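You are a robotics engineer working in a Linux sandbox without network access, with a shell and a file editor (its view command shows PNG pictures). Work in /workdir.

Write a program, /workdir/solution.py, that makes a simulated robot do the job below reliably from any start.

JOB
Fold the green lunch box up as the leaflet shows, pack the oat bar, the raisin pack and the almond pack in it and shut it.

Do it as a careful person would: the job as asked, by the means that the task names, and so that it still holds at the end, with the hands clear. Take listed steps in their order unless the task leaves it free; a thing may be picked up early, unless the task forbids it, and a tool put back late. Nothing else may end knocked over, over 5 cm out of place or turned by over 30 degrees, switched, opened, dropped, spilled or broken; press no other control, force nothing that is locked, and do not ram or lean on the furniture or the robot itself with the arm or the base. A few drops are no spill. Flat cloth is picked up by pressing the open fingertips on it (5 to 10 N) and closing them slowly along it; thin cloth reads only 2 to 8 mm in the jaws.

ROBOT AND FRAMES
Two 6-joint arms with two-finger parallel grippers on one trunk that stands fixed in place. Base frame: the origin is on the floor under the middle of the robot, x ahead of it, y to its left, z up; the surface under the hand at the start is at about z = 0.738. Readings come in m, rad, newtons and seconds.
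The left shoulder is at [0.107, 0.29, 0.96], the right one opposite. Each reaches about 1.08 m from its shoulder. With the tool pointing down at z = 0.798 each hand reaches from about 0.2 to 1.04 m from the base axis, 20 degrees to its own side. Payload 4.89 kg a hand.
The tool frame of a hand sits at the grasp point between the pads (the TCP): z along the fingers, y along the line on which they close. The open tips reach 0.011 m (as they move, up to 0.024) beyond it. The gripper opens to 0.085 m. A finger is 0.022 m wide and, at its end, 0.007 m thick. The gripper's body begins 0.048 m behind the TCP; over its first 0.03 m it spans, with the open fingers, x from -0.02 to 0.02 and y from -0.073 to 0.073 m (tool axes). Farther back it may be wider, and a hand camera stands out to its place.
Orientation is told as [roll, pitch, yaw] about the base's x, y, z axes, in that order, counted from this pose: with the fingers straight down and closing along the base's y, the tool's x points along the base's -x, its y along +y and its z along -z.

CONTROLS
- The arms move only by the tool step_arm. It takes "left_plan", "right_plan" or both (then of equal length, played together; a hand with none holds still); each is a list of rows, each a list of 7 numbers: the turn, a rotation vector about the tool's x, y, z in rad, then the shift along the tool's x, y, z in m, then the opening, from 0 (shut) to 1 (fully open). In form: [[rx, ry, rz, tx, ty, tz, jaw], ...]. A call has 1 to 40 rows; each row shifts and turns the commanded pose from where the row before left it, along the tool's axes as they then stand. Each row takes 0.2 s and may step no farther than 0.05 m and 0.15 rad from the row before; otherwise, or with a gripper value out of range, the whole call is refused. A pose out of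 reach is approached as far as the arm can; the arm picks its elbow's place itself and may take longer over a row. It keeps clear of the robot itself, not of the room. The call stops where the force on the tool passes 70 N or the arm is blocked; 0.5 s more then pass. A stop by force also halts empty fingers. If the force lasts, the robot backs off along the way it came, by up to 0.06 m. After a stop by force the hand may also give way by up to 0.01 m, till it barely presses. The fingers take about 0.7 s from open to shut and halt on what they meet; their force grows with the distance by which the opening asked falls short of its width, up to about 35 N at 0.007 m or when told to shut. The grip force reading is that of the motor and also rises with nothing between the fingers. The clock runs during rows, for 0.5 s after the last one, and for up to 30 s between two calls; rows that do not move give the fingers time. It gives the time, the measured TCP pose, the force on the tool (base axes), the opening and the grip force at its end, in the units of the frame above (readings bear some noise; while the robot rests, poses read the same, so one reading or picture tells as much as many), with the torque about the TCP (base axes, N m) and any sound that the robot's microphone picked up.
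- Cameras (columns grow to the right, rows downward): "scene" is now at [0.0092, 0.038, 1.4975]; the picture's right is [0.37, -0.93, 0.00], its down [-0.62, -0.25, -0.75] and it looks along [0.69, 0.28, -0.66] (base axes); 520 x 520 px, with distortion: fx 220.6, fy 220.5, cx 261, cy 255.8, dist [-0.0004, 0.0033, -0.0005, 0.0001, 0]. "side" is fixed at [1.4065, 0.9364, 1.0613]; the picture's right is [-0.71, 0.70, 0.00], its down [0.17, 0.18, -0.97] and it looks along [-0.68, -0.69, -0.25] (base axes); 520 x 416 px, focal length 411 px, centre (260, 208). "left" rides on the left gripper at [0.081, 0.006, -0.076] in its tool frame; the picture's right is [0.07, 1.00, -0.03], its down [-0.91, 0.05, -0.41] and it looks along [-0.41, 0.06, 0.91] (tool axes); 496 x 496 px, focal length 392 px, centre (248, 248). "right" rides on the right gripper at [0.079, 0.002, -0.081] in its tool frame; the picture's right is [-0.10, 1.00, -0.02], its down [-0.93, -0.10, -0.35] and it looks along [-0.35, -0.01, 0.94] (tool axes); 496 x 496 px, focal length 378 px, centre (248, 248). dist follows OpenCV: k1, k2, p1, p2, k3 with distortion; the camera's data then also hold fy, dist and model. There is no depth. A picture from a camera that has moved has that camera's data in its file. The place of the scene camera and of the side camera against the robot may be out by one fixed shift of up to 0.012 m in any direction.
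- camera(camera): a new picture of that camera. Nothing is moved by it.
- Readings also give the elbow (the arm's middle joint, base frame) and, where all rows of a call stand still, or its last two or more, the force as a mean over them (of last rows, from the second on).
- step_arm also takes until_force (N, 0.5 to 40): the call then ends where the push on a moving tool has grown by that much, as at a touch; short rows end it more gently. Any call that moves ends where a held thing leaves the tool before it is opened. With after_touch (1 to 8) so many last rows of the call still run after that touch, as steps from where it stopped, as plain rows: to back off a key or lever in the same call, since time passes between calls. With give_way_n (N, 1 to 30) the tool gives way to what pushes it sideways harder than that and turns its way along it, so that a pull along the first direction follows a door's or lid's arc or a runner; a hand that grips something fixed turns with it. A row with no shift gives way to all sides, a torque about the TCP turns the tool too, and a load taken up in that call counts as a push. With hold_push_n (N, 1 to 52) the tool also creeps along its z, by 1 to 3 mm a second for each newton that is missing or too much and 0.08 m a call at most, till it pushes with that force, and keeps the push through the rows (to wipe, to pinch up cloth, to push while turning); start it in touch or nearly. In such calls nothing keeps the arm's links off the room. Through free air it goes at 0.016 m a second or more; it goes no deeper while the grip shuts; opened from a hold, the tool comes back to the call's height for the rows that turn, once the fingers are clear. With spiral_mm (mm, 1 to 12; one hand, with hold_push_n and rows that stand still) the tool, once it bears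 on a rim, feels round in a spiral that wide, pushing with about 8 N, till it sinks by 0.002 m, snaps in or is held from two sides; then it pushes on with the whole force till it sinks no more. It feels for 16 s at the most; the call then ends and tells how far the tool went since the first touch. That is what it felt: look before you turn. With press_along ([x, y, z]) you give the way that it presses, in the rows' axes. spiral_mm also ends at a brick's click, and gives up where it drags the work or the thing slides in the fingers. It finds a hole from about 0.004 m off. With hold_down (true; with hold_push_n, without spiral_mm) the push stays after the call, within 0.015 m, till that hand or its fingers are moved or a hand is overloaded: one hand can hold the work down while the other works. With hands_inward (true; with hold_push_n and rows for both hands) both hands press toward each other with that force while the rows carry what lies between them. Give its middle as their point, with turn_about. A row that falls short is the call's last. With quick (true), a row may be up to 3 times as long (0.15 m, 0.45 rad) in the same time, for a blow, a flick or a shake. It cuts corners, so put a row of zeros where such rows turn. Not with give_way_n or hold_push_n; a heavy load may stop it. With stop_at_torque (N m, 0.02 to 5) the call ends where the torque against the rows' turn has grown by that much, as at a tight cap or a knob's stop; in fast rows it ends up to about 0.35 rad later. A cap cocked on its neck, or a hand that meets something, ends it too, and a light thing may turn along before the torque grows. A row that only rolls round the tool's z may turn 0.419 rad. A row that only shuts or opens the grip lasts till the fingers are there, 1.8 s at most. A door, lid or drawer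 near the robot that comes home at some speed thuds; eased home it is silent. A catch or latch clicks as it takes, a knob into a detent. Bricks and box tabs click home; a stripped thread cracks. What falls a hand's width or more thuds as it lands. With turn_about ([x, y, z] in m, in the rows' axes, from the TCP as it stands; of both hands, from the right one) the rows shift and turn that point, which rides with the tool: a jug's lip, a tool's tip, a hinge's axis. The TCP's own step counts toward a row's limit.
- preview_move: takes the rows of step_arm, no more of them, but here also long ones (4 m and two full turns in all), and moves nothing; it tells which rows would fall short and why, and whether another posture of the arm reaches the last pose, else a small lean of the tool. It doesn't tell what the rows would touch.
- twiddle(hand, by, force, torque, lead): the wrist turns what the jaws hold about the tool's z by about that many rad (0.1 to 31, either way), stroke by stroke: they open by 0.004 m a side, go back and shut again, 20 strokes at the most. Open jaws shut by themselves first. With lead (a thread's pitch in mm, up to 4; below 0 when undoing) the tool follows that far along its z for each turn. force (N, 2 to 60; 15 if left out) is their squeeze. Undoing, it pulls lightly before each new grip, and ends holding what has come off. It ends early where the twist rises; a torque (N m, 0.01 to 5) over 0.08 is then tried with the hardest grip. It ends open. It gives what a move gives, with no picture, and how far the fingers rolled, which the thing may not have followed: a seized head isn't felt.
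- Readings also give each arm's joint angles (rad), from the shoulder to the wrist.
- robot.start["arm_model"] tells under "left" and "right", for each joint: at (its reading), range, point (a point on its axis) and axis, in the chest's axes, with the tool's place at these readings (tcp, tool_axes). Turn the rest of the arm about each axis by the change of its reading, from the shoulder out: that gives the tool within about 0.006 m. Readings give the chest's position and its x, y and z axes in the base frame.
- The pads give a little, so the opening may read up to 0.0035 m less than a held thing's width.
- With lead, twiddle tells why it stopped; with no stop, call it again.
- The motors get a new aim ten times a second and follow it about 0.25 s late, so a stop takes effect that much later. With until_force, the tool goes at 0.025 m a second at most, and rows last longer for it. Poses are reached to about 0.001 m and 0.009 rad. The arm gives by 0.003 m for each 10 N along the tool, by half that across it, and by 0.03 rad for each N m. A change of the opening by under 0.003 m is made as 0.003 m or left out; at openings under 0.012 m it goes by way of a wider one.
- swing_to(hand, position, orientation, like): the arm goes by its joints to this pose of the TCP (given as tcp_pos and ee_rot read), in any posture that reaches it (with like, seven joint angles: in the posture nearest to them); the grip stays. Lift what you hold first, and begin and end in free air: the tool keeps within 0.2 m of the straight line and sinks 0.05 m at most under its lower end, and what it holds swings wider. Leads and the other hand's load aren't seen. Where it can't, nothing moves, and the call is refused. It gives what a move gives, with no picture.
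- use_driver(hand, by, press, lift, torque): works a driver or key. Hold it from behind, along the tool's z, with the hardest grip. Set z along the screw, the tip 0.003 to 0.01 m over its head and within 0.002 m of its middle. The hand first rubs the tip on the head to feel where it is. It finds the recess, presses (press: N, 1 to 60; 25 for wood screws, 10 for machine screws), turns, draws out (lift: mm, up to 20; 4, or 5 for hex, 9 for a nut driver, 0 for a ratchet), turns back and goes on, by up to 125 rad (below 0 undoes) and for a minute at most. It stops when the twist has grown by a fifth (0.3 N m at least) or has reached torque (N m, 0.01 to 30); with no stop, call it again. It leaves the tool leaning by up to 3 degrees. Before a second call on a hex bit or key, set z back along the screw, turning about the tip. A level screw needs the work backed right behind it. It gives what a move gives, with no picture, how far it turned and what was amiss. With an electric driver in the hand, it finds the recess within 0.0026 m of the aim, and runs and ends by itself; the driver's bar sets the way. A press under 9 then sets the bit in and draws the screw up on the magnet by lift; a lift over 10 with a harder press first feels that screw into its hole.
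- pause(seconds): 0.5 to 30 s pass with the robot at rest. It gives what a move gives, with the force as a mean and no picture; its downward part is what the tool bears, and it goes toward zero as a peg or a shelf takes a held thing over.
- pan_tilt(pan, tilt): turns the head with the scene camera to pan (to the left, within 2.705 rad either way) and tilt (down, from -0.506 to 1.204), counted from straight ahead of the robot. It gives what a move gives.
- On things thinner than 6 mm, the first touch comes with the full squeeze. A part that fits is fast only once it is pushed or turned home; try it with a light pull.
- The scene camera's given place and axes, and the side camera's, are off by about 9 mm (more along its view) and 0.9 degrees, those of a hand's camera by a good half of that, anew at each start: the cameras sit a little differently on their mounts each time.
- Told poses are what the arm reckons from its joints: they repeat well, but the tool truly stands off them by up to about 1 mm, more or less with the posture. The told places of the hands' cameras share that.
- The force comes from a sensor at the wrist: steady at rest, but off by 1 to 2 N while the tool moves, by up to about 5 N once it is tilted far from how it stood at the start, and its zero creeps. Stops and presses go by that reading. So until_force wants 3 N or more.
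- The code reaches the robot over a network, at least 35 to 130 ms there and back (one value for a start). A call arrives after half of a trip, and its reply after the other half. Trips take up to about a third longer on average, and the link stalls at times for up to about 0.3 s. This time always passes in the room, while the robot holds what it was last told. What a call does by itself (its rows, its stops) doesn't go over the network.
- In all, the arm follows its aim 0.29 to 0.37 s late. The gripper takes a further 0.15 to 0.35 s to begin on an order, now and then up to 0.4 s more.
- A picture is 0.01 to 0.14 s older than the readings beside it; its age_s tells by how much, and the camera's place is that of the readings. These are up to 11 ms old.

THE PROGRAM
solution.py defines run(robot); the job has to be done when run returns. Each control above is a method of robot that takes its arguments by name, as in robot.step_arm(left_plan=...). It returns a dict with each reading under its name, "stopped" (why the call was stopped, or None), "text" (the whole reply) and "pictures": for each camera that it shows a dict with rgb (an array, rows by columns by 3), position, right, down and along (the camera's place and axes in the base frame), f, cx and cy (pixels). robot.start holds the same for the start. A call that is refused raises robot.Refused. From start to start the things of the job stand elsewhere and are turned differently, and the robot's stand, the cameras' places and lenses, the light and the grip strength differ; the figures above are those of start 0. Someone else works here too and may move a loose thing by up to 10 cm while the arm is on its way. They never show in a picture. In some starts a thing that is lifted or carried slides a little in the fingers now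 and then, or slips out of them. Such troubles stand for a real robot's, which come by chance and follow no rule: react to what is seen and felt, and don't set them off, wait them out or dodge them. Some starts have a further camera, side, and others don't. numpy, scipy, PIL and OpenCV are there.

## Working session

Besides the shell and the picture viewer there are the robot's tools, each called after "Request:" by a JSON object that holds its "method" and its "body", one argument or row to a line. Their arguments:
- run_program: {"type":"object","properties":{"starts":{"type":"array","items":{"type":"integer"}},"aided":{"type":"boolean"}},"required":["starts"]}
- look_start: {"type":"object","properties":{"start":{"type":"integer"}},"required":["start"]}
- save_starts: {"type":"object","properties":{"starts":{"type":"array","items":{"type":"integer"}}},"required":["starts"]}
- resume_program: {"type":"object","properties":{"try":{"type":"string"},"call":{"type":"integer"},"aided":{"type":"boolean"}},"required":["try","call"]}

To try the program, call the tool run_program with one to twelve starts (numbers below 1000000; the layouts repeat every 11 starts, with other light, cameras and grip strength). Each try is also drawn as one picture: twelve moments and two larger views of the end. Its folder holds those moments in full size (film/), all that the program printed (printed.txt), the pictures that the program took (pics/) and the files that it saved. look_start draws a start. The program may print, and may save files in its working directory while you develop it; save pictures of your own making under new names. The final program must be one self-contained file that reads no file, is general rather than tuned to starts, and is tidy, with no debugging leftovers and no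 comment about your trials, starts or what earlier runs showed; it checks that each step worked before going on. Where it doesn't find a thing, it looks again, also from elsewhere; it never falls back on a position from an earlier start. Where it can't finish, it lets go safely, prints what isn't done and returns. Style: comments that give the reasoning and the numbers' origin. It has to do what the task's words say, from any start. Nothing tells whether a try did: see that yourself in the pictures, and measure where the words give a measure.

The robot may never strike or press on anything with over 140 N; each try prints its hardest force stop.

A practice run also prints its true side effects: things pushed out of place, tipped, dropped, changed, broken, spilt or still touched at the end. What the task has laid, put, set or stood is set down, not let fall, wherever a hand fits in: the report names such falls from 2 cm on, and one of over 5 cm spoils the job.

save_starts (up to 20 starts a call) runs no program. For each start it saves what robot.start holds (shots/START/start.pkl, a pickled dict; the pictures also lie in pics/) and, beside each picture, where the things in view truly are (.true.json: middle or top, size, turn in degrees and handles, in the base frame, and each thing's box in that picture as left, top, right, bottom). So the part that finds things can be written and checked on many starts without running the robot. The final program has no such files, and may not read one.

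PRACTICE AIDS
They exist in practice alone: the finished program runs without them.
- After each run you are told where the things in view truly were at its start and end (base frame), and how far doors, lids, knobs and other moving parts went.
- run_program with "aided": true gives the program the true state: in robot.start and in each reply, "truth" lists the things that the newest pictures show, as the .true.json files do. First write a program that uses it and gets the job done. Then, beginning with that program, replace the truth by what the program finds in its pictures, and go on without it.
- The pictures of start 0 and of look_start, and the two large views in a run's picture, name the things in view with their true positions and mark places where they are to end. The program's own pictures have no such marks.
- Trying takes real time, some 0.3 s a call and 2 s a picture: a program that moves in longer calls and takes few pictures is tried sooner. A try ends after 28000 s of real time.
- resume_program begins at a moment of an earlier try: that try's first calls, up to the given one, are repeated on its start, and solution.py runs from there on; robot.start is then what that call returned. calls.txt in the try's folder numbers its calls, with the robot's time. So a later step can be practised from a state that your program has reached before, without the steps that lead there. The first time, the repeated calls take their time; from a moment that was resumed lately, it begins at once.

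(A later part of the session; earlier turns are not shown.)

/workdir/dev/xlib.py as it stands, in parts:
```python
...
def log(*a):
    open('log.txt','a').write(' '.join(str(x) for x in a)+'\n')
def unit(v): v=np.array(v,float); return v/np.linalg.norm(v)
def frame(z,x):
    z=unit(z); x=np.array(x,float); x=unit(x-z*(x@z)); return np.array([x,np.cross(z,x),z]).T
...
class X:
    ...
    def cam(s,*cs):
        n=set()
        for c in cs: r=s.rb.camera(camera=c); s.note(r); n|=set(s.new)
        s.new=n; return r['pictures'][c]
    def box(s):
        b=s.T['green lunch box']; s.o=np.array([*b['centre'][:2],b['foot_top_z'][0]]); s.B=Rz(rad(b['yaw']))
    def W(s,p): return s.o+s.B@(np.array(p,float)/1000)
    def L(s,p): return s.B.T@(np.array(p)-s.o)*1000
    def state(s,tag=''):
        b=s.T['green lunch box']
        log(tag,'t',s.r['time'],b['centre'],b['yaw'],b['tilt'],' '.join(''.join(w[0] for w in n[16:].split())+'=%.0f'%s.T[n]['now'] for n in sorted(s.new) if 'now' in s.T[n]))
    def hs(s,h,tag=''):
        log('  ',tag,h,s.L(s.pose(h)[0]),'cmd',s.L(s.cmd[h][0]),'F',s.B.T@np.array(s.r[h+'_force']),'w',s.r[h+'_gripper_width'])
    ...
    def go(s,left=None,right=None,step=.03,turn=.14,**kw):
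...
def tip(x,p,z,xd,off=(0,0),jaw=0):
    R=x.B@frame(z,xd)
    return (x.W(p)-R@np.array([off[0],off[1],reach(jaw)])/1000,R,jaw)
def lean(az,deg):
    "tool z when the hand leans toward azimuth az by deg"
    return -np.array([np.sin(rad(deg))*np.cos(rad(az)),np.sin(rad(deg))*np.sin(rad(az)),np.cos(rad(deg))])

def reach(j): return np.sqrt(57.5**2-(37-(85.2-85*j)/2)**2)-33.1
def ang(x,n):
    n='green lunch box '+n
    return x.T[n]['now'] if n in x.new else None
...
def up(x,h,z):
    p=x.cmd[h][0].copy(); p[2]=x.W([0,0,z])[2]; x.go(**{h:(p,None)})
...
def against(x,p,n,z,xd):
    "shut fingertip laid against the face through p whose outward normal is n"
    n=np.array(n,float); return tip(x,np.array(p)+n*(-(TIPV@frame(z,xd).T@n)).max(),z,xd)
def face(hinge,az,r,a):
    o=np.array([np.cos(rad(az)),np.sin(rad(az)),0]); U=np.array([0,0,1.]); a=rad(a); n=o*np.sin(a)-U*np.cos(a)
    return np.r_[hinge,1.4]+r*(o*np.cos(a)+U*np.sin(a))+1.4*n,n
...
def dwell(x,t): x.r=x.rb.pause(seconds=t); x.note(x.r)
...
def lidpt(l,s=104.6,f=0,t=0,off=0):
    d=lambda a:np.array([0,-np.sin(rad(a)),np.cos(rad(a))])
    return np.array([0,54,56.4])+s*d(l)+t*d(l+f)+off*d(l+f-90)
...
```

```bash
cd /workdir/dev && cat xlib.py
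```

```text
import numpy as np, pickle
from scipy.spatial.transform import Rotation as Rot
R0=np.diag([-1.,1,-1])
def Rof(e): return Rot.from_euler('xyz',e).as_matrix()@R0
def eul(R): return Rot.from_matrix(R@R0.T).as_euler('xyz')
def rot(a,t):
    a=np.asarray(a,float); a=a/np.linalg.norm(a); K=np.array([[0,-a[2],a[1]],[a[2],0,-a[0]],[-a[1],a[0],0]])
    return np.eye(3)+np.sin(t)*K+(1-np.cos(t))*K@K
J=[0,1,3,4,5,6]
class Arm:
    def __init__(s,st,h):
        m=st['arm_model'][h]; c=np.array(st['chest position'])
        s.at=np.array(m['at'])[J]; s.rng=np.array(m['range'])[J]; s.pt=np.array(m['point'])[J]+c; s.ax=np.array(m['axis'])[J]
        s.tcp=np.array(m['tcp'])+c; s.R=np.array(m['tool_axes']).T
    def fk(s,q):
        R=np.eye(3);t=np.zeros(3);P=[];A=[]
        for i in range(6):
            P.append(R@s.pt[i]+t);A.append(R@s.ax[i])
            r=rot(s.ax[i],q[i]-s.at[i]); t=t+R@(s.pt[i]-r@s.pt[i]); R=R@r
        return R@s.tcp+t,R@s.R,np.array(P),np.array(A)
    def ik(s,p,R,q=None,n=100):
        q=s.at.copy() if q is None else np.array(q,float)
        for _ in range(n):
            p0,R1,P,A=s.fk(q); e=np.r_[p-p0,0.3*Rot.from_matrix(R@R1.T).as_rotvec()]
            if np.linalg.norm(e)<1e-5:break
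            Jm=np.vstack([np.cross(A,p0-P).T,0.3*A.T]); d=Jm.T@np.linalg.solve(Jm@Jm.T+1e-4*np.eye(6),e)
            d*=min(1,.3/np.abs(d).max()); q=np.clip(q+d,s.rng[:,0],s.rng[:,1])
        return q,np.linalg.norm(e)
np.set_printoptions(precision=1,suppress=True,linewidth=200)
LOG=[]
def log(*a):
    open('log.txt','a').write(' '.join(str(x) for x in a)+'\n')
def unit(v): v=np.array(v,float); return v/np.linalg.norm(v)
def frame(z,x):
    z=unit(z); x=np.array(x,float); x=unit(x-z*(x@z)); return np.array([x,np.cross(z,x),z]).T
def Rz(a): return rot([0,0,1],a)
rad=np.radians
class X:
    def __init__(s,robot):
        s.rb=robot; s.r=robot.start; s.T={}; s.cmd={}; s.jaw={}
        s.note(s.r)
        if 'left_tcp_pos' not in s.r: s.r=robot.pause(seconds=.5); s.note(s.r)
        for h in('left','right'): s.sync(h); s.jaw[h]=min(1,max(0,s.r[h+'_gripper_width']/.085)); s.jaw[h]*=s.jaw[h]>.03
    def note(s,r):
        t=r.get('truth')
        if isinstance(t,dict): t=t['things']
        s.new=[x['name'] for x in t or []]
        for x in t or []: s.T[x['name']]=x
    def pose(s,h): return np.array(s.r[h+'_tcp_pos']),Rof(s.r[h+'_ee_rot'])
    def sync(s,h): s.cmd[h]=s.pose(h)
    def cam(s,*cs):
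        n=set()
        for c in cs: r=s.rb.camera(camera=c); s.note(r); n|=set(s.new)
        s.new=n; return r['pictures'][c]
    def box(s):
        b=s.T['green lunch box']; s.o=np.array([*b['centre'][:2],b['foot_top_z'][0]]); s.B=Rz(rad(b['yaw']))
    def W(s,p): return s.o+s.B@(np.array(p,float)/1000)
    def L(s,p): return s.B.T@(np.array(p)-s.o)*1000
    def state(s,tag=''):
        b=s.T['green lunch box']
        log(tag,'t',s.r['time'],b['centre'],b['yaw'],b['tilt'],' '.join(''.join(w[0] for w in n[16:].split())+'=%.0f'%s.T[n]['now'] for n in sorted(s.new) if 'now' in s.T[n]))
    def hs(s,h,tag=''):
        log('  ',tag,h,s.L(s.pose(h)[0]),'cmd',s.L(s.cmd[h][0]),'F',s.B.T@np.array(s.r[h+'_force']),'w',s.r[h+'_gripper_width'])
    def swing(s,h,p,R):
        s.r=s.rb.swing_to(hand=h,position=list(p),orientation=list(eul(R))); s.note(s.r); s.cmd[h]=(np.array(p),R)
    def go(s,left=None,right=None,step=.03,turn=.14,**kw):
        "waypoints (p,R,jaw); lists of equal length move together"
        plan={h:(w if isinstance(w,list) else [w]) for h,w in(('left',left),('right',right)) if w is not None}
        rows={h:[] for h in plan}; cur={h:s.cmd[h] for h in plan}; jaw=dict(s.jaw)
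        for k in range(max(map(len,plan.values()))):
            seg={}
            for h,w in plan.items():
                w=w[min(k,len(w)-1)]; p0,R0_=cur[h]; p=p0 if w[0] is None else np.array(w[0]); R=R0_ if w[1] is None else w[1]
                seg[h]=(p0,R0_,p-p0,Rot.from_matrix(R0_.T@R).as_rotvec(),jaw[h],w[2] if len(w)>2 else jaw[h]); cur[h]=(p,R); jaw[h]=seg[h][5]
            n=int(max(max(np.ceil(np.linalg.norm(g[2])/step),np.ceil(np.linalg.norm(g[3])/turn),1) for g in seg.values()))
            for h,(p0,Ra,d,w,j0,j1) in seg.items():
                for i in range(1,n+1): rows[h].append((p0+d*i/n,Ra@Rot.from_rotvec(w*i/n).as_matrix(),j1))
        N=len(next(iter(rows.values())))
        a=0
        while a<N:
            arg={}
            for h in plan:
                p0,Ra=s.cmd[h]; o=[]
                for p,R,j in rows[h][a:a+40]:
                    o.append([*map(float,Rot.from_matrix(Ra.T@R).as_rotvec()),*map(float,Ra.T@(p-p0)),float(j)]); p0,Ra=p,R
                arg[h+'_plan']=o; s.cmd[h]=(p0,Ra); s.jaw[h]=j
            s.r=s.rb.step_arm(**arg,**kw); s.note(s.r)
            extra=[l for l in s.r['text'].split('\n') if not l.startswith(('left_','right_','chest','head','time','left joints','right joints'))]; extra=[l[:200] for l in extra]
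            extra=[l for l in extra if 'as much as was asked' not in l and 'stops so far' not in l]
            if extra: log('   >>',s.r['time'],extra)
            if s.r['stopped'] or 'out of reach' in s.r['text']:
                for h in plan: s.sync(h)
                if 'held thing left' not in s.r['text']:
                    if 'until_force' in kw: break
                    raise RuntimeError('stop')
                a+=int(s.r['text'].split('stopped in row ')[1].split()[0].strip(':'))-1
            else: a+=40
        return s.r
def drag(x,goal,yaw):
    x.box(); D=x.B@frame([0,0,-1],[0,-1,0])
    x.go(right=([0.45,-0.35,1.0],R0,0),left=(x.W([0,0,60]),D,1))
    for it in range(8):
        x.box(); x.state('drag'); D=x.B@frame([0,0,-1],[0,-1,0]); d=np.array(goal)-x.o[:2]; da=rad(yaw-x.T['green lunch box']['yaw'])
        m=np.linalg.norm(d)+abs(da)*.15
        if m<.008: break
        k=min(1,.15/m)
        x.go(left=(x.W([0,0,18]),D)); x.go(left=(x.W([0,0,6]),D),step=.005)
        x.go(left=(x.cmd['left'][0]+np.r_[d*k,0],Rz(da*k)@D),step=.02,turn=.08)
        x.go(left=(x.cmd['left'][0]+[0,0,.015],None))
    x.box()
def tip(x,p,z,xd,off=(0,0),jaw=0):
    R=x.B@frame(z,xd)
    return (x.W(p)-R@np.array([off[0],off[1],reach(jaw)])/1000,R,jaw)
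def lean(az,deg):
    "tool z when the hand leans toward azimuth az by deg"
    return -np.array([np.sin(rad(deg))*np.cos(rad(az)),np.sin(rad(deg))*np.sin(rad(az)),np.cos(rad(deg))])

def reach(j): return np.sqrt(57.5**2-(37-(85.2-85*j)/2)**2)-33.1
def ang(x,n):
    n='green lunch box '+n
    return x.T[n]['now'] if n in x.new else None
def press(x,h,px,py,az,ln,xaz,jaw=0,F=35,side=(0,0),high=130):
    z=lean(az,ln); xd=[np.cos(rad(xaz)),np.sin(rad(xaz)),0]; R=frame(z,xd)
    low=11*abs(R[2,0])+(6+42.6*jaw)*abs(R[2,1])
    P=lambda d:tip(x,np.array([px,py,3+low])-z*d,z,xd,(0,0),jaw)
    x.go(**{h:[P(high),P(12),P(6),P(1)]}); kw=dict(hold_push_n=F,press_along=list(-R[2]),hold_down=True)
    x.go(**{h:[(None,None)]*6},**kw); f=x.B.T@np.array(x.r[h+'_force'])
    d=x.B@np.r_[f[:2]+side,0]/5000
    x.go(**{h:[(x.cmd[h][0]+d,None)]*3},**kw); x.hs(h,('press',f))
def unpress(x,h,d=.13):
    x.hs(h,'still'); x.sync(h); p,R=x.pose(h); x.go(**{h:[(p+[0,0,.022],R)]*2},step=.012); x.sync(h); x.go(**{h:[(x.cmd[h][0]-R[:,2]*d,R)]})
def up(x,h,z):
    p=x.cmd[h][0].copy(); p[2]=x.W([0,0,z])[2]; x.go(**{h:(p,None)})
def padpose(x,hinge,az,xd,r,a,ln,t=0,dz=0,jaw=1):
    "tip edge of the outer finger's pad at radius r, angle a, t behind the mid-plane"
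    o=np.array([np.cos(rad(az)),np.sin(rad(az)),0]); U=np.array([0,0,1.]); z=lean(az,ln)
    sy=np.sign(frame(z,xd)[:,1]@o); a=rad(a)
    p=np.r_[hinge,1.4+dz]+r*(o*np.cos(a)+U*np.sin(a))+t*(o*np.sin(a)-U*np.cos(a))
    return tip(x,p,z,xd,(0,42.6*sy*jaw),jaw)
def bite(x,h,hinge,az,xd,L,pre,high=130,jaw=1,ln=4,deep=6):
    dz=0
    P=lambda r,a=0,l=ln,d=0:padpose(x,hinge,az,xd,r,a,l,1.4,d+dz,jaw)
    x.go(**{h:[P(L+7,d=high),P(L+7,d=8)]}); x.go(**{h:P(L+7,d=-6)},step=.002,until_force=3); dz=(x.pose(h)[0][2]-P(L+7)[0][2])*1000; log('table dz',round(dz,1))
    x.go(**{h:[P(L+7,d=-1.3),P(L-pre,d=-1.3),P(L-pre,d=-1.3),P(L-pre,d=-deep),P(L-pre,d=-deep)]},step=.003); x.hs(h,'deep')
    dz-=1
    return P
def arc(x,h,P,keys,stops,names,da=4):
    "keys: rows of (angle, radius, lean)"
    K=np.array(keys,float); Q=lambda a:P(np.interp(a,K[:,0],K[:,1]),a,np.interp(a,K[:,0],K[:,2]))
    for a0,a1 in zip(stops,stops[1:]):
        x.go(**{h:[Q(a) for a in np.linspace(a0,a1,2+int(abs(a1-a0)/da))]}); x.hs(h,(a1,[ang(x,n) for n in names]))
TIPV=np.array([(a,b*s,c) for a in(11,-11) for s in(1,-1) for b,c in((7,0),(13,-5))])
def against(x,p,n,z,xd):
    "shut fingertip laid against the face through p whose outward normal is n"
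    n=np.array(n,float); return tip(x,np.array(p)+n*(-(TIPV@frame(z,xd).T@n)).max(),z,xd)
def face(hinge,az,r,a):
    o=np.array([np.cos(rad(az)),np.sin(rad(az)),0]); U=np.array([0,0,1.]); a=rad(a); n=o*np.sin(a)-U*np.cos(a)
    return np.r_[hinge,1.4]+r*(o*np.cos(a)+U*np.sin(a))+1.4*n,n
def raise_edge(x,h,hinge,az,xd,L,names,high=100,end=20):
    P=bite(x,h,hinge,az,xd,L,5,high=high,jaw=.7,ln=5,deep=1.3)
    arc(x,h,P,[(0,L-5,5),(30,L-4.4,15),(62,L-4.4,20)],[0,62],names)
    x.go(**{h:[P(L-3,a,np.interp(a,[27,55],[end,20])) for a in(55,48,41,34,27)]+[P(L+6,27,end)]}); log('raised',[ang(x,n) for n in names])
def sweeper(x,hinge,az,xd,L,leans,jaw=.5,deep=12):
    def P(a,out=0,L=L):
        ln=np.interp(a,*leans); Lr=L(a) if callable(L) else L
        if a<90-ln:
            p,R,j=padpose(x,hinge,az,xd,Lr+out,a,ln,1.4,0,jaw); return p+R[:,2]*deep/1000,R,j
        return padpose(x,hinge,az,xd,Lr-deep+out,a,ln,1.4,0,jaw)
    return P
def sweep(x,h,P,stops,names,da=5):
    for a0,a1 in zip(stops,stops[1:]):
        x.go(**{h:[P(a) for a in np.linspace(a0,a1,2+int(abs(a1-a0)/da))]}); x.hs(h,(a1,[ang(x,n) for n in names]))
def dwell(x,t): x.r=x.rb.pause(seconds=t); x.note(x.r)
def earkey(sx,sy,e,w=80,r=37,v=15):
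    w_,e_=rad(w),rad(e); u=np.array([0,sy*np.cos(w_),np.sin(w_)]); m=np.array([0,-sy*np.sin(w_),np.cos(w_)]); q=np.array([sx,0,0.])
    n=q*np.sin(e_)-m*np.cos(e_); p=np.array([sx*87.6,sy*54,1.4])+v*u+r*(q*np.cos(e_)+m*np.sin(e_))+1.4*n
    K=np.array([(-25,1.15,.45),(0,1.15,.4),(45,1.1,-.1),(90,.7,-.4),(130,.4,-.5),(180,.3,-.5)] if sy>0 else [(-25,.3,-.6),(0,.3,-.6),(45,.45,-.45),(90,.5,-.2),(180,.35,0)])
    z=-unit([sx*np.interp(e,K[:,0],K[:,1]),np.interp(e,K[:,0],K[:,2]),1])
    return p,n,z,[0,-1,0]

def fold_ear(x,h,sx,sy,A=185,wait=0):
    N=[('left','right')[sx>0]+(' front ear',' back ear')[sy>0],('front wall','back wall')[sy>0]]
    P=lambda e:against(x,*earkey(sx,sy,e))
    p,R,j=P(-22); x.go(**{h:[(p-R[:,2]*.10+[0,0,.03],R,0),(p-R[:,2]*.06,R,0),P(-22)]})
    sweep(x,h,P,[-22,90,A],N,da=7)
    if wait: dwell(x,wait)
    sweep(x,h,P,[A,75],N,da=7); p,R,j=P(75); x.go(**{h:[(p-R[:,2]*.10,R,0)]})
def push_back(x,h,sx,a0,A,wait=0):
    P=lambda a:against(x,*face((sx*35,54),90,40,a),-unit([sx*.4,np.interp(a,[55,90,150],[1.2,.75,0]),1]),[sx,.6,0])
    p,R,j=P(a0); W=[(x.W([sx*210,40,160]),x.B@frame([0,0,-1],[sx,0,0]),0),(p+x.B@[sx*.16,.02,.04],R,0),(p+x.B@[sx*.13,.02,0],R,0),(p+x.B@[0,.02,0],R,0)]
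    x.go(**{h:[(x.W([sx*210,40,max(160,x.L(x.cmd[h][0])[2])]),None,0)]+W}); N=['back wall','lid','right back ear']; sweep(x,h,P,[a0,A],N)
    if wait: dwell(x,wait)
    sweep(x,h,P,[A,a0],N); x.go(**{h:W[::-1]})
def pinch(x,h,sx):
    P=lambda z,j,y=-54:tip(x,[sx*52,y,z],lean(90-90*sx,7),[sx,0,0],jaw=j)
    x.go(**{h:[P(150,.5,-75),P(70,.5,-66),P(28,.5,-66),P(28,.3,-60),P(28,.15),P(28,0),P(28,0),P(28,0)]}); x.hs(h,'pinch')
def unpinch(x,h,sx):
    x.go(**{h:[(None,None,.3)]*4}); up(x,h,170); x.go(**{h:(x.W([sx*200,-40,170]),x.B@frame([0,0,-1],[0,-1,0]))})
def side_up(x,h,sx):
    s=('left','right')[sx>0]; N=[s+n for n in(' outer wall',' wall top',' inner wall',' front ear',' back ear')]+['front wall','back wall']; az=90-90*sx
    raise_edge(x,h,(sx*149.3,0),az,[0,-1,0],57.2,N)
    P=sweeper(x,(sx*90.7,0),az,[0,-1,0],lambda a:np.interp(a,[10,40],[112,105]),([60,120],[20,20]),jaw=.6)
    x.go(**{h:[P(10,10)]}); sweep(x,h,P,[10,50],N); P=sweeper(x,(sx*90.7,0),az,[0,-1,0],105,([60,120],[20,28]),jaw=.25); sweep(x,h,P,[50,104,50],N); x.go(**{h:[P(50,15)]}); up(x,h,150)
def roll(x,h,sx):
    s=('left','right')[sx>0]; N=[s+n for n in(' outer wall',' wall top',' inner wall',' front ear',' back ear')]+['front wall','back wall']
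    P=lambda xi,xo,z:tip(x,[sx*(xi+xo)/2,0,z],lean(-90,15),[0,-1,0],jaw=(xo-xi)/85)
    x.go(**{h:[P(185,233,125),P(185,233,75)]}); K=[(185,233,75),(150,198,82),(110,158,90),(66,114,86),(52,100,72),(48,96,58),(46,94,48),(48,93,38),(56,92.5,28),(64,92.2,22),(74,92.2,18),(80,92.2,18),(85,90,18)]
    for a,b in zip(K,K[1:]):
        n=2+int(np.abs(np.subtract(a,b)).max()/(8 if a[0]>70 and a[2]>60 else 3))
        x.go(**{h:[P(*k) for k in np.linspace(a,b,n)]})
        if b[0]>70 and b[2]<30: x.hs(h,(b,[ang(x,n) for n in N]))
    x.go(**{h:[P(72,102,18)]*4}); up(x,h,130); x.state('rolled')

def seat(x,h,sx):
    s=('left','right')[sx>0]; N=[s+n for n in(' outer wall',' wall top',' inner wall')]
    P=lambda z:tip(x,[sx*85,-10,z],lean(-90,12),[0,-1,0],(11,0))
    x.go(**{h:[P(90),P(90),P(66)]})
    for z in(58,55,52,48): x.go(**{h:[P(z)]},step=.003); x.hs(h,(z,[ang(x,n) for n in N]))
    x.go(**{h:[P(120)]}); x.cam(h); x.state('seated')
def sidepinch(x,h,sx):
    P=lambda d,j:tip(x,np.array([sx*87.5,-26,40])-d*lean(-90,30),lean(-90,30),[0,-1,0],jaw=j)
    x.go(**{h:[P(120,.35),P(40,.35),P(0,.35),P(0,.05),P(0,.05),P(0,.05),P(0,.05)]}); x.hs(h,'pinch')
def unside(x,h,sx):
    p,R=x.cmd[h]; x.go(**{h:[(None,None,.35)]*4+[(p-R[:,2]*.08,R),(x.W([sx*220,-60,170]),x.B@frame([0,0,-1],[0,-1,0]))]})
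def fold_wing(x,h,sx,A=152):
    N=[('left','right')[sx>0]+' lid wing','lid','tuck flap']
    def P(e):
        w=rad(np.interp(e,[0,60,150],[97,102,88])); e_=rad(e); u=np.array([0,np.cos(w),np.sin(w)]); m=np.array([0,-np.sin(w),np.cos(w)]); q=np.array([sx,0,0.])
        n=q*np.sin(e_)-m*np.cos(e_); p=np.array([sx*79.8,54,56.4])+55*u+36*(q*np.cos(e_)+m*np.sin(e_))+1.4*n
        return against(x,p,n,-unit([sx*np.interp(e,[45,150],[1,.55]),np.interp(e,[0,60,150],[.5,-.2,-.6]),1]),[0,-1,0])
    p,R,j=P(-30); x.go(**{h:[(p-R[:,2]*.09,R,0),P(-30)]}); sweep(x,h,P,[-30,30,90,A,55],N,da=7); p,R,j=P(55); x.go(**{h:[(p-R[:,2]*.09,R,0)]})
def lidpt(l,s=104.6,f=0,t=0,off=0):
    d=lambda a:np.array([0,-np.sin(rad(a)),np.cos(rad(a))])
    return np.array([0,54,56.4])+s*d(l)+t*d(l+f)+off*d(l+f-90)
def fold_flap(x,h,sx):
    N=['lid','tuck flap']; o=np.array([sx*25,0,0]); T=lambda p,ln,off=0:tip(x,o+p,lean(-90,ln),[0,-1,0],(off,0))
    x.go(**{h:[T([sx*130,20,230],0),T([0,75,240],0),T([0,75,185],0),T([0,-25,185],0)]},step=.015); x.hs(h,('under',[ang(x,n) for n in N]))
    K=[(24,24,0),(19,36,12),(12,52,18),(4,75,18),(0,100,18)]
    for a,b in zip(K,K[1:]): x.go(**{h:[T(lidpt(l,104.6,f,49.4),ln) for l,f,ln in np.linspace(a,b,5)]}); x.hs(h,(b,[ang(x,n) for n in N]))
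    K=[(0,108,18),(-8,135,18),(-18,145,10),(-5,120,10),(0,55,0)]
    for a,b in zip(K,K[1:]): x.go(**{h:[T(lidpt(l,104.6,f,38,1.4),ln,-11) for l,f,ln in np.linspace(a,b,7)]}); x.hs(h,(b,[ang(x,n) for n in N]))
    up(x,h,260); x.cam('scene','side'); x.state('flap')
def cage(x,l,f,x0,s1=36,s2=36,out=0,wide=0,dz=0):
    a,b=lidpt(l,104.6,f,s1,1.4),lidpt(l,104.6-s2,0,0,1.4); y=unit(b-a); z=np.array([0,y[2],-y[1]]); b=b+y*wide
    return tip(x,(a+b)/2+[x0,0,dz]-z*out,z,[np.sign(x0),0,0],jaw=np.linalg.norm(b-a)/85)
```

```bash
cd /workdir/dev && for f in exp.py exp_tray.py exp_lid.py geo.py lay.py mk.sh lg.sh mont.py; do echo "=== $f"; cat $f; done; ls ../runs | tail -4; ls ../runs/031* ../runs/031*/film
```

```text
=== exp.py
def run(robot):
    x=X(robot); x.cam('scene'); x.box(); h='left'; N=['lid','tuck flap','left lid wing','right lid wing']
    p,R,j=against(x,*face((55,55),90,42,90),-unit([1,.6,1]),[1,.6,0])
    x.go(right=[(x.W([210,40,160]),x.B@frame([0,0,-1],[1,0,0]),0),(p+x.B@[.1,.02,.02],R,0),(p+x.B@[0,.02,0],R,0),(p,R,0)])
    x.go(left=[(x.W([-220,-60,260]),None),cage(x,0,108,-22,wide=22,dz=70),cage(x,0,108,-22,wide=22,dz=30)]); x.cam('scene')
    x.go(left=[cage(x,0,108,-22,wide=22)]+[cage(x,5,108,-22)]*3,step=.006); x.hs(h,[ang(x,n) for n in N]); x.state()
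    for a,b in((5,30),(30,50),(50,62),(62,70)):
        x.go(left=[cage(x,l,108,-22) for l in np.linspace(a,b,8)]); x.hs(h,(b,[ang(x,n) for n in N]))
    x.cam('scene'); x.state()
    p,R,j=cage(x,70,108,-22); x.go(left=[(p+x.B@[0,-.008,0],R,j+.2)]*3+[(p+x.B@[0,-.008,.05],R,j+.2)],step=.01); x.cam('scene'); x.state('released')
    P=lambda l:against(x,lidpt(l,85,0,0,1.4)+[-10,0,0],[0,np.cos(rad(l)),np.sin(rad(l))],[0,0,-1],[-1,0,0])
    x.go(left=[P(40)]*3); sweep(x,h,P,[40,80,86,90,93,96,70],N,da=3); up(x,h,160); x.cam('scene','left'); x.state('shut'); dwell(x,30); x.state()
=== exp_tray.py
def run(robot):
    x=X(robot); x.box(); h='left'
    press(x,'right',25,140,-15,25,-90,F=35,side=(0,6)); x.box()
    N=['back wall','lid','tuck flap','left back ear']
    raise_edge(x,h,(-20,213.6),90,[-1,0,0],49.4,N,end=10)
    unpress(x,'right'); x.box()
    press(x,'right',112,-22,-10,50,-90,F=25); x.box()
    P=sweeper(x,(-20,54),90,[-1,0,0],lambda a:np.interp(a,[5,25],[203,194]),([20,45,60,120],[10,20,20,0]),jaw=.8)
    x.go(left=[P(5.5,10)]); sweep(x,h,P,[5.5,152],N,da=3)
    dwell(x,10); sweep(x,h,P,[152,65],N,da=4); up(x,h,260); x.cam('scene'); push_back(x,h,-1,60,156,30); x.state('back')
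    unpress(x,'right'); x.box()
    x.go(left=tip(x,[-100,-100,250],[0,0,-1],[-1,0,0],jaw=.7))
    press(x,'right',25,10,-20,28,-90,F=35,side=(0,-6)); x.box()
    N=['front wall','left front ear']
    raise_edge(x,h,(-24,-54),-90,[-1,0,0],54.4,N)
    P=sweeper(x,(-35,-54),-90,[-1,0,0],53,([60,150],[20,30]),jaw=.5)
    x.go(left=[P(22,8)]); sweep(x,h,P,[22,156],N); dwell(x,30); sweep(x,h,P,[156,60],N); up(x,h,130); x.cam('scene','side'); x.state('front')
    x.box(); x.go(left=(x.W([-170,-40,120]),None,0))
    fold_ear(x,h,-1,1); fold_ear(x,h,-1,-1); x.cam('scene'); x.state()
    unpress(x,'right'); x.go(right=(x.W([170,-40,120]),None,0)); x.state()
    pinch(x,'left',-1); x.box(); h='right'; x.state()
    fold_ear(x,h,1,1); fold_ear(x,h,1,-1); x.go(right=(x.W([200,-40,150]),None,0)); unpinch(x,'left',-1); x.cam('scene'); x.state(); x.box()
    press(x,'left',-20,5,-125,16,-90,F=30,side=(3,0)); x.box(); side_up(x,'right',1); unpress(x,'left'); x.go(left=(x.W([-200,-40,150]),None,0)); x.state(); x.box()
    press(x,'right',20,5,-55,16,-90,F=30,side=(-3,0)); x.box(); side_up(x,'left',-1); unpress(x,'right'); x.state(); x.box()
    pinch(x,'right',1); x.box(); push_back(x,'left',-1,55,96); roll(x,'left',-1); x.cam('scene','left')
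=== exp_lid.py
def run(robot):
    x=X(robot); x.cam('scene'); x.box(); x.jaw['left']=0
    unpinch(x,'left',-1); sidepinch(x,'left',-1); fold_wing(x,'right',1); unside(x,'left',-1); x.box()
    x.go(right=(x.W([200,-80,170]),None)); sidepinch(x,'right',1); fold_wing(x,'left',-1); fold_flap(x,'left',-1); unside(x,'right',1); x.box(); x.cam('scene'); x.state()
=== geo.py
import numpy as np,sys
sys.path.insert(0,'/workdir/dev')
from xlib import *
from scipy.spatial import cKDTree
import cv2
def mir(p): return [(-a,b) for a,b in p]
def sym(p): return p+mir(p)[::-1]
ear=[(87.6,57),(135,57),(138,63),(138,91),(113,106),(87.6,107)]
PAN={'floor':(None,None,None,sym([(90.7,-54),(90.7,54)])),
 'fw':('floor',(0,-54),(-1,0),sym([(87.6,-54),(87.6,-108.5)])),'bw':('floor',(0,54),(1,0),sym([(87.6,54),(87.6,109)])),
 'l':('bw',(0,109),(1,0),sym([(80,109),(80,213.6)])),'tf':('l',(0,213.6),(1,0),sym([(75,213.6),(75,246),(70,257),(58,263)]))}
for n,s in(('r',1),('l',-1)):
    m=lambda p:[(s*a,b) for a,b in p]
    PAN[n+'be']=('bw',(s*87.6,0),(0,-s),m(ear)); PAN[n+'fe']=('fw',(s*87.6,0),(0,-s),m([(a,-b) for a,b in ear]))
    PAN[n+'ow']=('floor',(s*90.7,0),(0,-s),m([(90.7,-55.5),(146,-55.5),(146,55.5),(90.7,55.5)]))
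    PAN[n+'wt']=(n+'ow',(s*146,0),(0,-s),m([(146,-52),(152.5,-52),(152.5,52),(146,52)]))
    PAN[n+'iw']=(n+'wt',(s*152.5,0),(0,-s),m([(152.5,-51.5),(206.5,-48),(206.5,48),(152.5,51.5)]))
    PAN[n+'lw']=('l',(s*79.8,0),(0,-s),m([(80,111),(101,121),(110,131),(123,150),(125.5,158),(125.5,190),(80,207)]))
def pts(poly,d=1.5):
    P=np.array(poly,'f'); g=[(a,b) for a in np.arange(P[:,0].min(),P[:,0].max()+.1,d) for b in np.arange(P[:,1].min(),P[:,1].max()+.1,d) if cv2.pointPolygonTest(P,(float(a),float(b)),False)>=0]
    return np.c_[np.array(g),np.full(len(g),1.4)]
PTS={n:pts(v[3]) for n,v in PAN.items()}
def place(n,P,A):
    P=np.array(P,float)
    while PAN[n][0]:
        par,pv,ax,_=PAN[n]; pv=np.r_[pv,1.4]; P=(P-pv)@rot(np.r_[ax,0],rad(A.get(n,0))).T+pv; n=par
    return P
def slab(poly,hx,d=2.5):
    P=np.array(poly,float); e=np.vstack([np.linspace(a,b,int(np.linalg.norm(b-a)/d)+2) for a,b in zip(P,np.roll(P,1,0))])
    o=[np.c_[np.full(len(e),x),e] for x in np.linspace(-hx,hx,int(2*hx/d)+2)]
    f=pts(poly,d*1.5)[:,:2]; o+=[np.c_[np.full(len(f),x),f] for x in(-hx,hx)]
    return np.vstack(o)
_G={}
def grip(jaw):
    "points (x,y,z from tip plane); returns fingertip part, rest"
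    if jaw not in _G:
        w=jaw*42.6; re=reach(jaw); th=.8*(1-jaw); L=138.4+re
        dy,ds=30.6+31.5*np.cos(th)+3.76*np.sin(th),L-(54.9+31.5*np.sin(th)-3.76*np.cos(th))
        t=slab([(w,0),(w+7,0),(w+13,5),(w+15,30),(w,37)],11)
        r=[slab([(w+15,30),(w+31,47),(w+30,56),(w+2,48)],13.5),slab([(w+2,38),(w+13,38),(19,L-61),(7,L-61)],19.5),slab([(w+31,47),(dy+8,ds-3),(dy+3,ds+8),(30,L-48),(w+20,54)],13.5)]
        t=np.vstack([t,t*[1,-1,1]]); r=np.vstack(r); r=np.vstack([r,r*[1,-1,1]])
        a=np.linspace(0,2*np.pi,60); cyl=[np.c_[(38 if s<L else 42)*np.cos(a),42*np.sin(a),a*0+s] for s in np.arange(L-66,L+150,5)]
        cam=slab([(-22,re+70),(22,re+70),(22,re+110),(-22,re+110)],30,5)+[75,0,0]
        _G[jaw]=(t*[1,1,-1],np.vstack([r,*cyl,cam])*[1,1,-1])
    return _G[jaw]
def hand(p,z,xd,off=(0,0),jaw=0):
    R=frame(z,xd); return [(g-[off[0],off[1],0])@R.T+p for g in grip(jaw)]
def clear(H,A,lim=8):
    o=[]
    for tag,g in zip(('tip','body'),H):
        T=cKDTree(g[g[:,2]<260])
        for n in PAN:
            d=T.query(place(n,PTS[n],A),distance_upper_bound=lim+1.4)[0].min()-1.4
            if d<lim: o.append(f'{tag}:{n}={d:.0f}')
    if H[1][:,2].min()<lim: o.append('table=%.0f'%H[1][:,2].min())
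    return ' '.join(o)
def hh(H,G): return round(cKDTree(np.vstack(H)).query(np.vstack(G))[0].min())
=== lay.py
import json,pickle,numpy as np,os
def truth(s):
    d=pickle.load(open(f'/workdir/shots/{s}/start.pkl','rb'))
    th={}
    for c in d['pictures']:
        for t in json.load(open(f'/workdir/shots/{s}/pics/000_{c}.true.json'))['things']: th[t['name']]=t
    return d,th
if __name__=='__main__':
  for s in sorted(map(int,os.listdir('/workdir/shots')),key=lambda s:(s%11,s)):
    d,th=truth(s); b=th['green lunch box']; a=np.radians(b['yaw']); R=np.array([[np.cos(a),np.sin(a)],[-np.sin(a),np.cos(a)]])
    o=f"{s} {b['centre']} {b['yaw']} {b['size'][0]}"
    for n,t in th.items():
        if 'size' in t and not n.startswith('green'):
            c=np.array(t['centre'][:2]); l=R@(c-b['centre'][:2]); r=min(np.hypot(c[0]-.06,c[1]-y) for y in(.42,-.42))
            o+=f" | {n[:7]} {l[0]:.2f},{l[1]:.2f} r{r:.2f}"
    print(o)
=== mk.sh
#!/bin/bash
# experiment = xlib + stdin
cat > /workdir/dev/exp.py; cat /workdir/dev/xlib.py /workdir/dev/exp.py > /workdir/solution.py
=== lg.sh
#!/bin/bash
R=$(ls -d /workdir/runs/* | sort -V | tail -1); echo $R; tail -1 $R/calls.txt; cat $(find $R -name log.txt) | grep -v -E "still|press|table dz|deep" | sed -E 's/ cmd \[[^]]*\]//; s/ +/ /g'
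=== mont.py
import sys,cv2,numpy as np
# usage: mont.py out ncols scale files...
out,n,sc=sys.argv[1],int(sys.argv[2]),float(sys.argv[3])
ims=[cv2.imread(f) for f in sys.argv[4:]]
H=max(i.shape[0] for i in ims);W=max(i.shape[1] for i in ims)
o=[]
for i,f in zip(ims,sys.argv[4:]):
    i=cv2.copyMakeBorder(i,0,H-i.shape[0],0,W-i.shape[1],0)
    i=cv2.resize(i,None,fx=sc,fy=sc,interpolation=cv2.INTER_CUBIC if sc>1 else cv2.INTER_AREA)
    cv2.putText(i,f.split('/')[-1][:-4],(3,14),0,.5,(0,255,255),1); o.append(i)
while len(o)%n:o.append(o[0]*0)
cv2.imwrite(out,np.vstack([np.hstack(o[i:i+n]) for i in range(0,len(o),n)]))
028_start0
029_start0
030_start0
031_start0
../runs/031_start0:
calls.txt
film
film.png
log.txt
pics
printed.txt
solution.py

../runs/031_start0/film:
00_512s.png
01_540s.png
02_540s.png
03_573s.png
04_592s.png
05_603s.png
06_603s.png
07_615s.png
08_617s.png
09_635s.png
10_635s.png
11_666s.png
```

View /workdir/runs/031_start0/film.png

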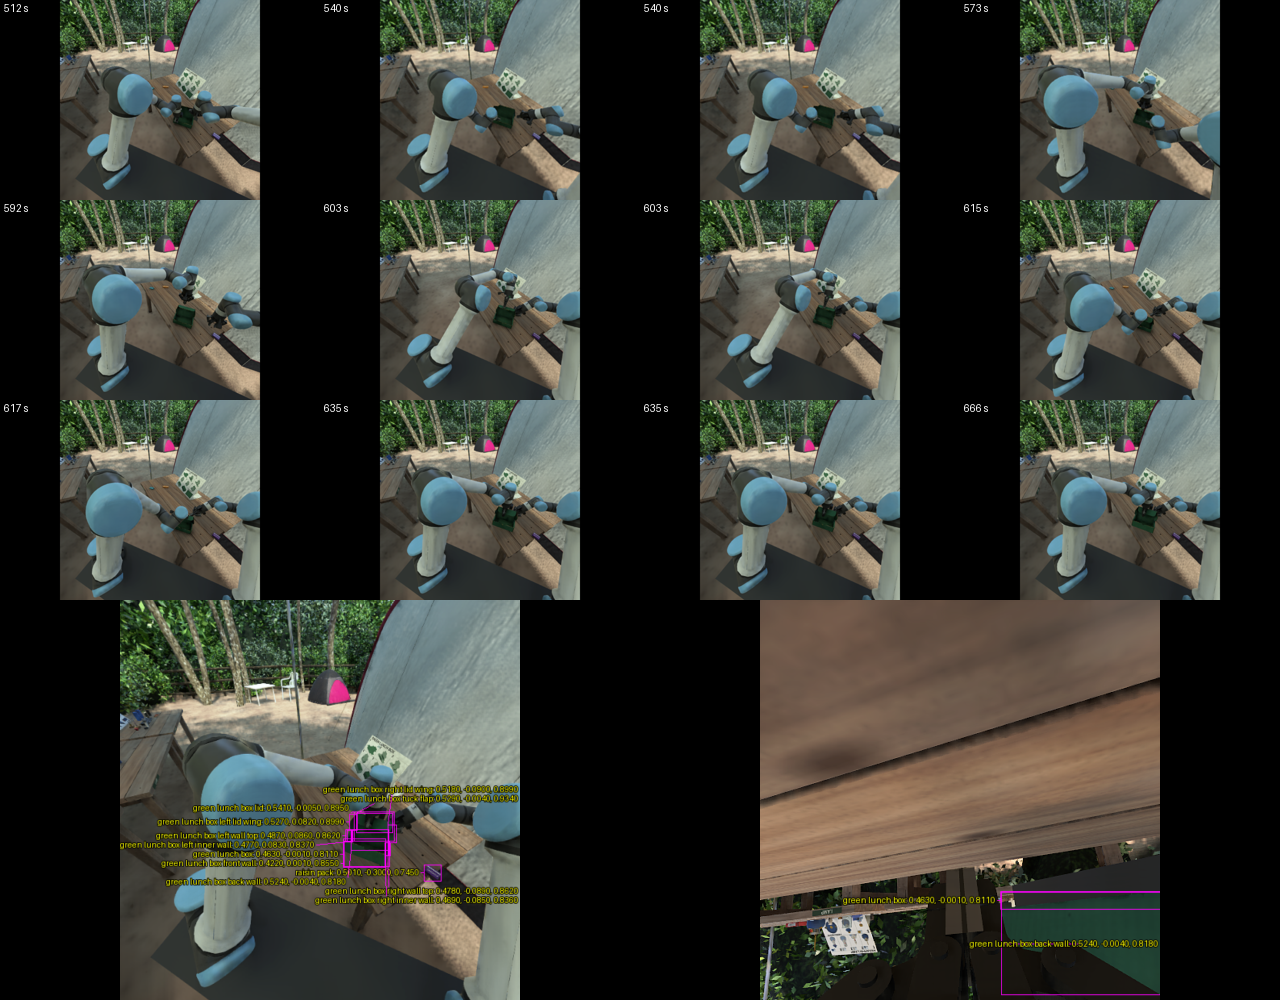

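```bash
cd /workdir && cat runs/031_start0/printed.txt | head -40; cat start0/pics/000_scene.json; echo; cat shots/0/pics/000_scene.true.json | head -c 6000
```

```text
{"position": [0.0092, 0.038, 1.4975], "right": [0.3713, -0.9285, 0.0], "down": [-0.6161, -0.2464, -0.7482], "along": [0.6947, 0.2778, -0.6635], "f": 220.6, "cx": 261.0, "cy": 255.8, "fy": 220.5, "dist": [-0.0004, 0.0033, -0.0005, 0.0001, 0], "model": "radial", "age_s": 0.045}
{"time_s": 0.0, "things": [{"name": "green lunch box", "centre": [0.788, 0.311, 0.739], "size": [0.181, 0.108, 0.003], "yaw": -148.0, "tilt": 0, "foot_top_z": [0.738, 0.741], "box": [253, 248, 281, 275]}, {"name": "oat bar", "centre": [1.1, 0.37, 0.746], "size": [0.094, 0.036, 0.016], "yaw": -80.0, "tilt": 0, "foot_top_z": [0.738, 0.754], "box": [267, 222, 282, 229]}, {"name": "green lunch box inside", "top": [0.79, 0.307, 0.741], "size": [0.137, 0.081], "yaw": -148.0}, {"name": "raisin pack", "centre": [0.569, 0.049, 0.745], "size": [0.056, 0.038, 0.015], "yaw": 63.0, "tilt": 0, "foot_top_z": [0.738, 0.753], "box": [300, 302, 317, 316]}, {"name": "almond pack", "centre": [0.989, 0.563, 0.745], "size": [0.068, 0.041, 0.015], "yaw": -96.0, "tilt": 0, "foot_top_z": [0.738, 0.753], "box": [232, 225, 245, 234]}, {"name": "green lunch box right front ear", "centre": [0.652, 0.32, 0.739], "handles": [[0.638, 0.307, 0.739]], "moves": "turns", "axis": [-0.53, 0.85, 0.0], "pivot": [0.67, 0.334, 0.739], "now": 0.0, "shut_open": [90.0, 0.0], "box": [249, 275, 260, 284]}, {"name": "green lunch box right inner wall", "centre": [0.636, 0.216, 0.739], "handles": [[0.62, 0.205, 0.739]], "moves": "turns", "axis": [-0.53, 0.85, 0.0], "pivot": [0.659, 0.23, 0.739], "now": -0.0, "shut_open": [90.0, 0.0], "box": [263, 281, 286, 293]}, {"name": "green lunch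 box right wall top", "centre": [0.662, 0.232, 0.739], "moves": "turns", "axis": [-0.53, 0.85, 0.0], "pivot": [0.665, 0.233, 0.739], "now": -0.0, "shut_open": [90.0, 0.0], "box": [263, 280, 284, 284]}, {"name": "green lunch box front wall", "centre": [0.745, 0.38, 0.739], "moves": "turns", "axis": [0.85, 0.53, 0.0], "pivot": [0.759, 0.357, 0.739], "now": -0.0, "shut_open": [90.0, 0.0], "box": [243, 252, 259, 277]}, {"name": "green lunch box right outer wall", "centre": [0.688, 0.248, 0.739], "moves": "turns", "axis": [-0.53, 0.85, 0.0], "pivot": [0.711, 0.263, 0.739], "now": 0.0, "shut_open": [90.0, 0.0], "box": [259, 272, 285, 284]}, {"name": "green lunch box right back ear", "centre": [0.737, 0.184, 0.739], "handles": [[0.719, 0.178, 0.739]], "moves": "turns", "axis": [-0.53, 0.85, 0.0], "pivot": [0.758, 0.195, 0.739], "now": -0.0, "shut_open": [90.0, 0.0], "box": [282, 270, 293, 279]}, {"name": "green lunch box right lid wing", "centre": [0.79, 0.12, 0.739], "handles": [[0.781, 0.101, 0.739]], "moves": "turns", "axis": [-0.53, 0.85, 0.0], "pivot": [0.806, 0.133, 0.739], "now": 0.0, "shut_open": [90.0, 0.0], "box": [292, 266, 311, 274]}, {"name": "green lunch box left front ear", "centre": [0.84, 0.438, 0.739], "handles": [[0.857, 0.444, 0.739]], "moves": "turns", "axis": [0.53, -0.85, 0.0], "pivot": [0.819, 0.427, 0.739], "now": 0.0, "shut_open": [90.0, 0.0], "box": [243, 246, 253, 253]}]}
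```

```bash
cd /workdir/dev && cat >> xlib.py <<'E'
def tuck(x,h,sx,x0=20,t=25,ln=17,w=47):
    N=['lid','tuck flap','left lid wing','right lid wing']; z=lean(-90,ln); xd=[sx,0,0]; sy=np.sign(-frame(z,xd)[1,1]); o=np.array([-sx*x0,0,0])
    F=lambda l,f,dz=0:tip(x,o+lidpt(l,104.6,f,t,1.4)+[0,0,dz],z,xd,(0,sy*w/2),w/85)
    x.go(**{h:[(x.W([sx*220,-60,260]),None),F(0,75,60),F(0,75,10)]})
    K=[(0,65),(0,112),(25,112),(50,112),(62,112),(68,110),(72,105)]
    for a,b in zip(K,K[1:]): x.go(**{h:[F(*k) for k in np.linspace(a,b,8)]}); x.hs(h,(b,[ang(x,n) for n in N])); x.state()
    x.cam('scene','side',h)
    p,R,j=F(72,105); rear=x.L(p+R@np.array([0,-sy*w/2,reach(j)])/1000); log('rear',rear)
    G=lambda zz,w:tip(x,[rear[0],rear[1],zz],z,xd,(0,-sy*w/2),w/85)
    x.go(**{h:[G(rear[2],k) for k in np.linspace(w,75,8)]+[G(rear[2],75)]*2}); x.hs(h,('open',[ang(x,n) for n in N]))
    for zz in(68,63,60,58,56,54): x.go(**{h:G(zz,75)},step=.003); x.hs(h,(zz,[ang(x,n) for n in N]))
    x.go(**{h:G(75,75)},step=.003); x.hs(h,('up',[ang(x,n) for n in N])); up(x,h,200)
E
./mk.sh <<'E'
def run(robot):
    x=X(robot); x.cam('scene'); x.box()
    p,R,j=against(x,*face((25,55),90,42,90),-unit([.5,.75,1]),[1,.6,0])
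    x.go(right=[(x.W([210,40,160]),x.B@frame([0,0,-1],[1,0,0]),0),(p+x.B@[.14,.02,.03],R,0),(p+x.B@[0,.02,0],R,0),(p,R,0)]); x.cam('scene'); x.state('stop')
    tuck(x,'left',-1); x.cam('scene','side','left'); x.state('shut'); dwell(x,30); x.cam('scene'); x.state()
E
```

```text
(no output)
```

Request:
{"method": "resume_program", "body": {
  "try": "030_start0",
  "call": 240,
  "aided": true
}}

```text
start 0: the program crashed; ended at 624 s after 18 calls; force stops 1, the hardest at 72 N; side effects: lunch box flap is still touched; picture: runs/032_start0/film.png
truly, at the start (base frame, m): green lunch box middle [0.788, 0.311, 0.739], turned -148.0 degrees; oat bar middle [1.1, 0.37, 0.746], turned -80.0 degrees; green lunch box inside top [0.79, 0.307, 0.741], turned -148.0 degrees; raisin pack middle [0.569, 0.049, 0.745], turned 63.0 degrees; almond pack middle [0.989, 0.563, 0.745], turned -96.0 degrees; green lunch box right front ear middle [0.652, 0.32, 0.739], turned to 0.0 degrees (shut 90.0, open 0.0); green lunch box right inner wall middle [0.636, 0.216, 0.739], turned to -0.0 degrees (shut 90.0, open 0.0); green lunch box right wall top middle [0.662, 0.232, 0.739], turned to -0.0 degrees (shut 90.0, open 0.0); green lunch box front wall middle [0.745, 0.38, 0.739], turned to -0.0 degrees (shut 90.0, open 0.0); green lunch box right outer wall middle [0.688, 0.248, 0.739], turned to 0.0 degrees (shut 90.0, open 0.0); green lunch box right back ear middle [0.737, 0.184, 0.739], turned to -0.0 degrees (shut 90.0, open 0.0); green lunch box right lid wing middle [0.79, 0.12, 0.739], turned to 0.0 degrees (shut 90.0, open 0.0); green lunch box left front ear middle [0.84, 0.438, 0.739], turned to 0.0 degrees (shut 90.0, open 0.0)
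truly, at the end (base frame, m): green lunch box middle [0.52, 0.007, 0.739], turned -92.0 degrees; oat bar middle [1.1, 0.37, 0.746], turned -80.0 degrees; green lunch box inside top [0.524, 0.006, 0.741], turned -92.0 degrees; raisin pack middle [0.501, -0.3, 0.745], turned 63.0 degrees; almond pack middle [0.989, 0.563, 0.745], turned -96.0 degrees; green lunch box lid middle [0.546, 0.005, 0.84], turned to 28.4 degrees (shut 90.0, open 0.0); green lunch box tuck flap middle [0.499, 0.007, 0.873], turned to 90.3 degrees (shut 90.0, open 0.0); green lunch box right lid wing middle [0.526, -0.082, 0.831], turned to 65.8 degrees (shut 90.0, open 0.0); green lunch box right wall top middle [0.516, -0.081, 0.794], turned to 95.4 degrees (shut 90.0, open 0.0); green lunch box back wall middle [0.573, 0.004, 0.767], turned to 91.4 degrees (shut 90.0, open 0.0); green lunch box front wall middle [0.466, 0.009, 0.766], turned to 90.0 degrees (shut 90.0, open 0.0); green lunch box right inner wall middle [0.516, -0.078, 0.767], turned to 84.9 degrees (shut 90.0, open 0.0); green lunch box right outer wall middle [0.516, -0.084, 0.767], turned to 89.5 degrees (shut 90.0, open 0.0); green lunch box right front ear middle [0.485, -0.08, 0.765], turned to 89.5 degrees (shut 90.0, open 0.0); green lunch box right back ear middle [0.546, -0.082, 0.765], turned to 89.5 degrees (shut 90.0, open 0.0); green lunch box left lid wing middle [0.533, 0.093, 0.831], turned to 68.0 degrees (shut 90.0, open 0.0)
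truly, parts that move: green lunch box right front ear turns from 90 (shut) to 0 (open) degrees: 0 at the start, 0 to 89.5 on the way, 89.5 at the end; green lunch box right inner wall turns from 90 (shut) to 0 (open) degrees: -0 at the start, -0 to 89.6 on the way, 84.9 at the end; green lunch box right wall top turns from 90 (shut) to 0 (open) degrees: -0 at the start, -0 to 96 on the way, 95.4 at the end; green lunch box front wall turns from 90 (shut) to 0 (open) degrees: -0 at the start, -0 to 90 on the way, 90 at the end; green lunch box right outer wall turns from 90 (shut) to 0 (open) degrees: 0 at the start, 0 to 89.5 on the way, 89.5 at the end; green lunch box right back ear turns from 90 (shut) to 0 (open) degrees: -0 at the start, -0 to 89.5 on the way, 89.5 at the end; green lunch box right lid wing turns from 90 (shut) to 0 (open) degrees: 0 at the start, 0 to 77.4 on the way, 65.8 at the end; green lunch box left front ear turns from 90 (shut) to 0 (open) degrees: 0 at the start, 0 to 0 on the way, 0 at the end
Traceback (most recent call last):
  File "solution.py", line 262, in run
    tuck(x,'left',-1); x.cam('scene','side','left'); x.state('shut'); dwell(x,30); x.cam('scene'); x.state()
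    ~~~~^^^^^^^^^^^^^
  File "solution.py", line 256, in tuck
    for zz in(68,63,60,58,56,54): x.go(**{h:G(zz,75)},step=.003); x.hs(h,(zz,[ang(x,n) for n in N]))
                                  ~~~~^^^^^^^^^^^^^^^^^^^^^^^^^^
  File "solution.py", line 95, in go
    raise RuntimeError('stop')
RuntimeError: stop
```

```bash
/workdir/dev/lg.sh
```

```text
/workdir/runs/032_start0
258 623.8 s step_arm
stop t 597.9 [0.559, 0.003, 0.739] -93.0 0 bw=89 fw=90 liw=90 llw=78 l=-1 rfe=90 riw=90 rlw=77 row=90 rwt=90 tf=75
 ((0, 112), [-0.3, 106.5, 77.8, 77.4]) left [ 20.2 45.9 181.4] F [0.7 0.1 3. ] w 0.0472
 t 605.1 [0.56, 0.003, 0.739] -93.0 0 bw=89 fw=90 liw=90 llw=78 l=-0 rfe=90 riw=90 rlw=77 row=90 rwt=90 tf=106
 ((25, 112), [11.2, 108.2, 77.8, 77.4]) left [ 19.8 7.1 162.4] F [-0.7 2.1 2.6] w 0.0472
 t 607.4 [0.56, 0.004, 0.739] -93.0 0 bw=91 fw=90 liw=90 llw=78 l=11 rfe=90 riw=90 rlw=77 row=90 rwt=90 tf=108
 ((50, 112), [26.6, 111.2, 76.7, 76.3]) left [ 19.7 -18.6 132.5] F [-0.9 4.6 10.2] w 0.0492
 t 609.6 [0.551, 0.005, 0.739] -93.0 0 bw=91 fw=90 llw=77 lwt=90 l=27 rfe=90 riw=89 rlw=76 row=90 rwt=90 tf=111
 ((62, 112), [26.5, 118.1, 74.6, 73.2]) left [ 19.6 -24.7 114.6] F [-1.3 5.1 12.5] w 0.0492
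 t 611.9 [0.535, 0.006, 0.739] -93.0 0 bw=91 fw=90 llw=75 lwt=91 l=26 rfe=90 riw=88 rlw=73 row=90 rwt=92 tf=118
 ((68, 110), [25.2, 122.2, 73.1, 71.9]) left [ 19.8 -28.5 102.1] F [0. 3.3 8.8] w 0.0488
 t 614.2 [0.523, 0.006, 0.739] -93.0 0 bw=91 fw=90 llw=73 lwt=90 l=25 rfe=90 riw=88 rlw=72 row=90 rwt=92 tf=122
 ((72, 105), [24.9, 118.4, 73.1, 71.8]) left [ 19.6 -31.2 99.2] F [-3.4 3. 16.4] w 0.0492
 t 616.5 [0.52, 0.007, 0.739] -92.0 0 bw=91 fw=90 llw=73 lwt=90 l=25 rfe=90 riw=88 rlw=72 row=90 rwt=92 tf=118
rear [20. -3.2 77.6]
 ('open', [29.3, 99.4, 71.1, 68.2]) left [ 20.2 -40.4 95.8] F [-1.3 10.6 32.6] w 0.0752
 (68, [29.4, 103.3, 70.0, 67.5]) left [ 20.2 -40.1 95. ] F [-3.8 10.9 49.2] w 0.0752
 (63, [29.4, 104.2, 68.8, 66.9]) left [ 20. -40.1 94.6] F [-6.5 9.9 57.7] w 0.0752
 (60, [29.4, 104.3, 68.4, 66.4]) left [ 20.2 -40.5 94.6] F [-9.1 2.1 69.7] w 0.0752
 >> 623.8 ['stopped in row 1 (left hand): the force on the tool passed its limit at 72 N (the readings are from after the stop); the commanded pose is now the measured one']
```

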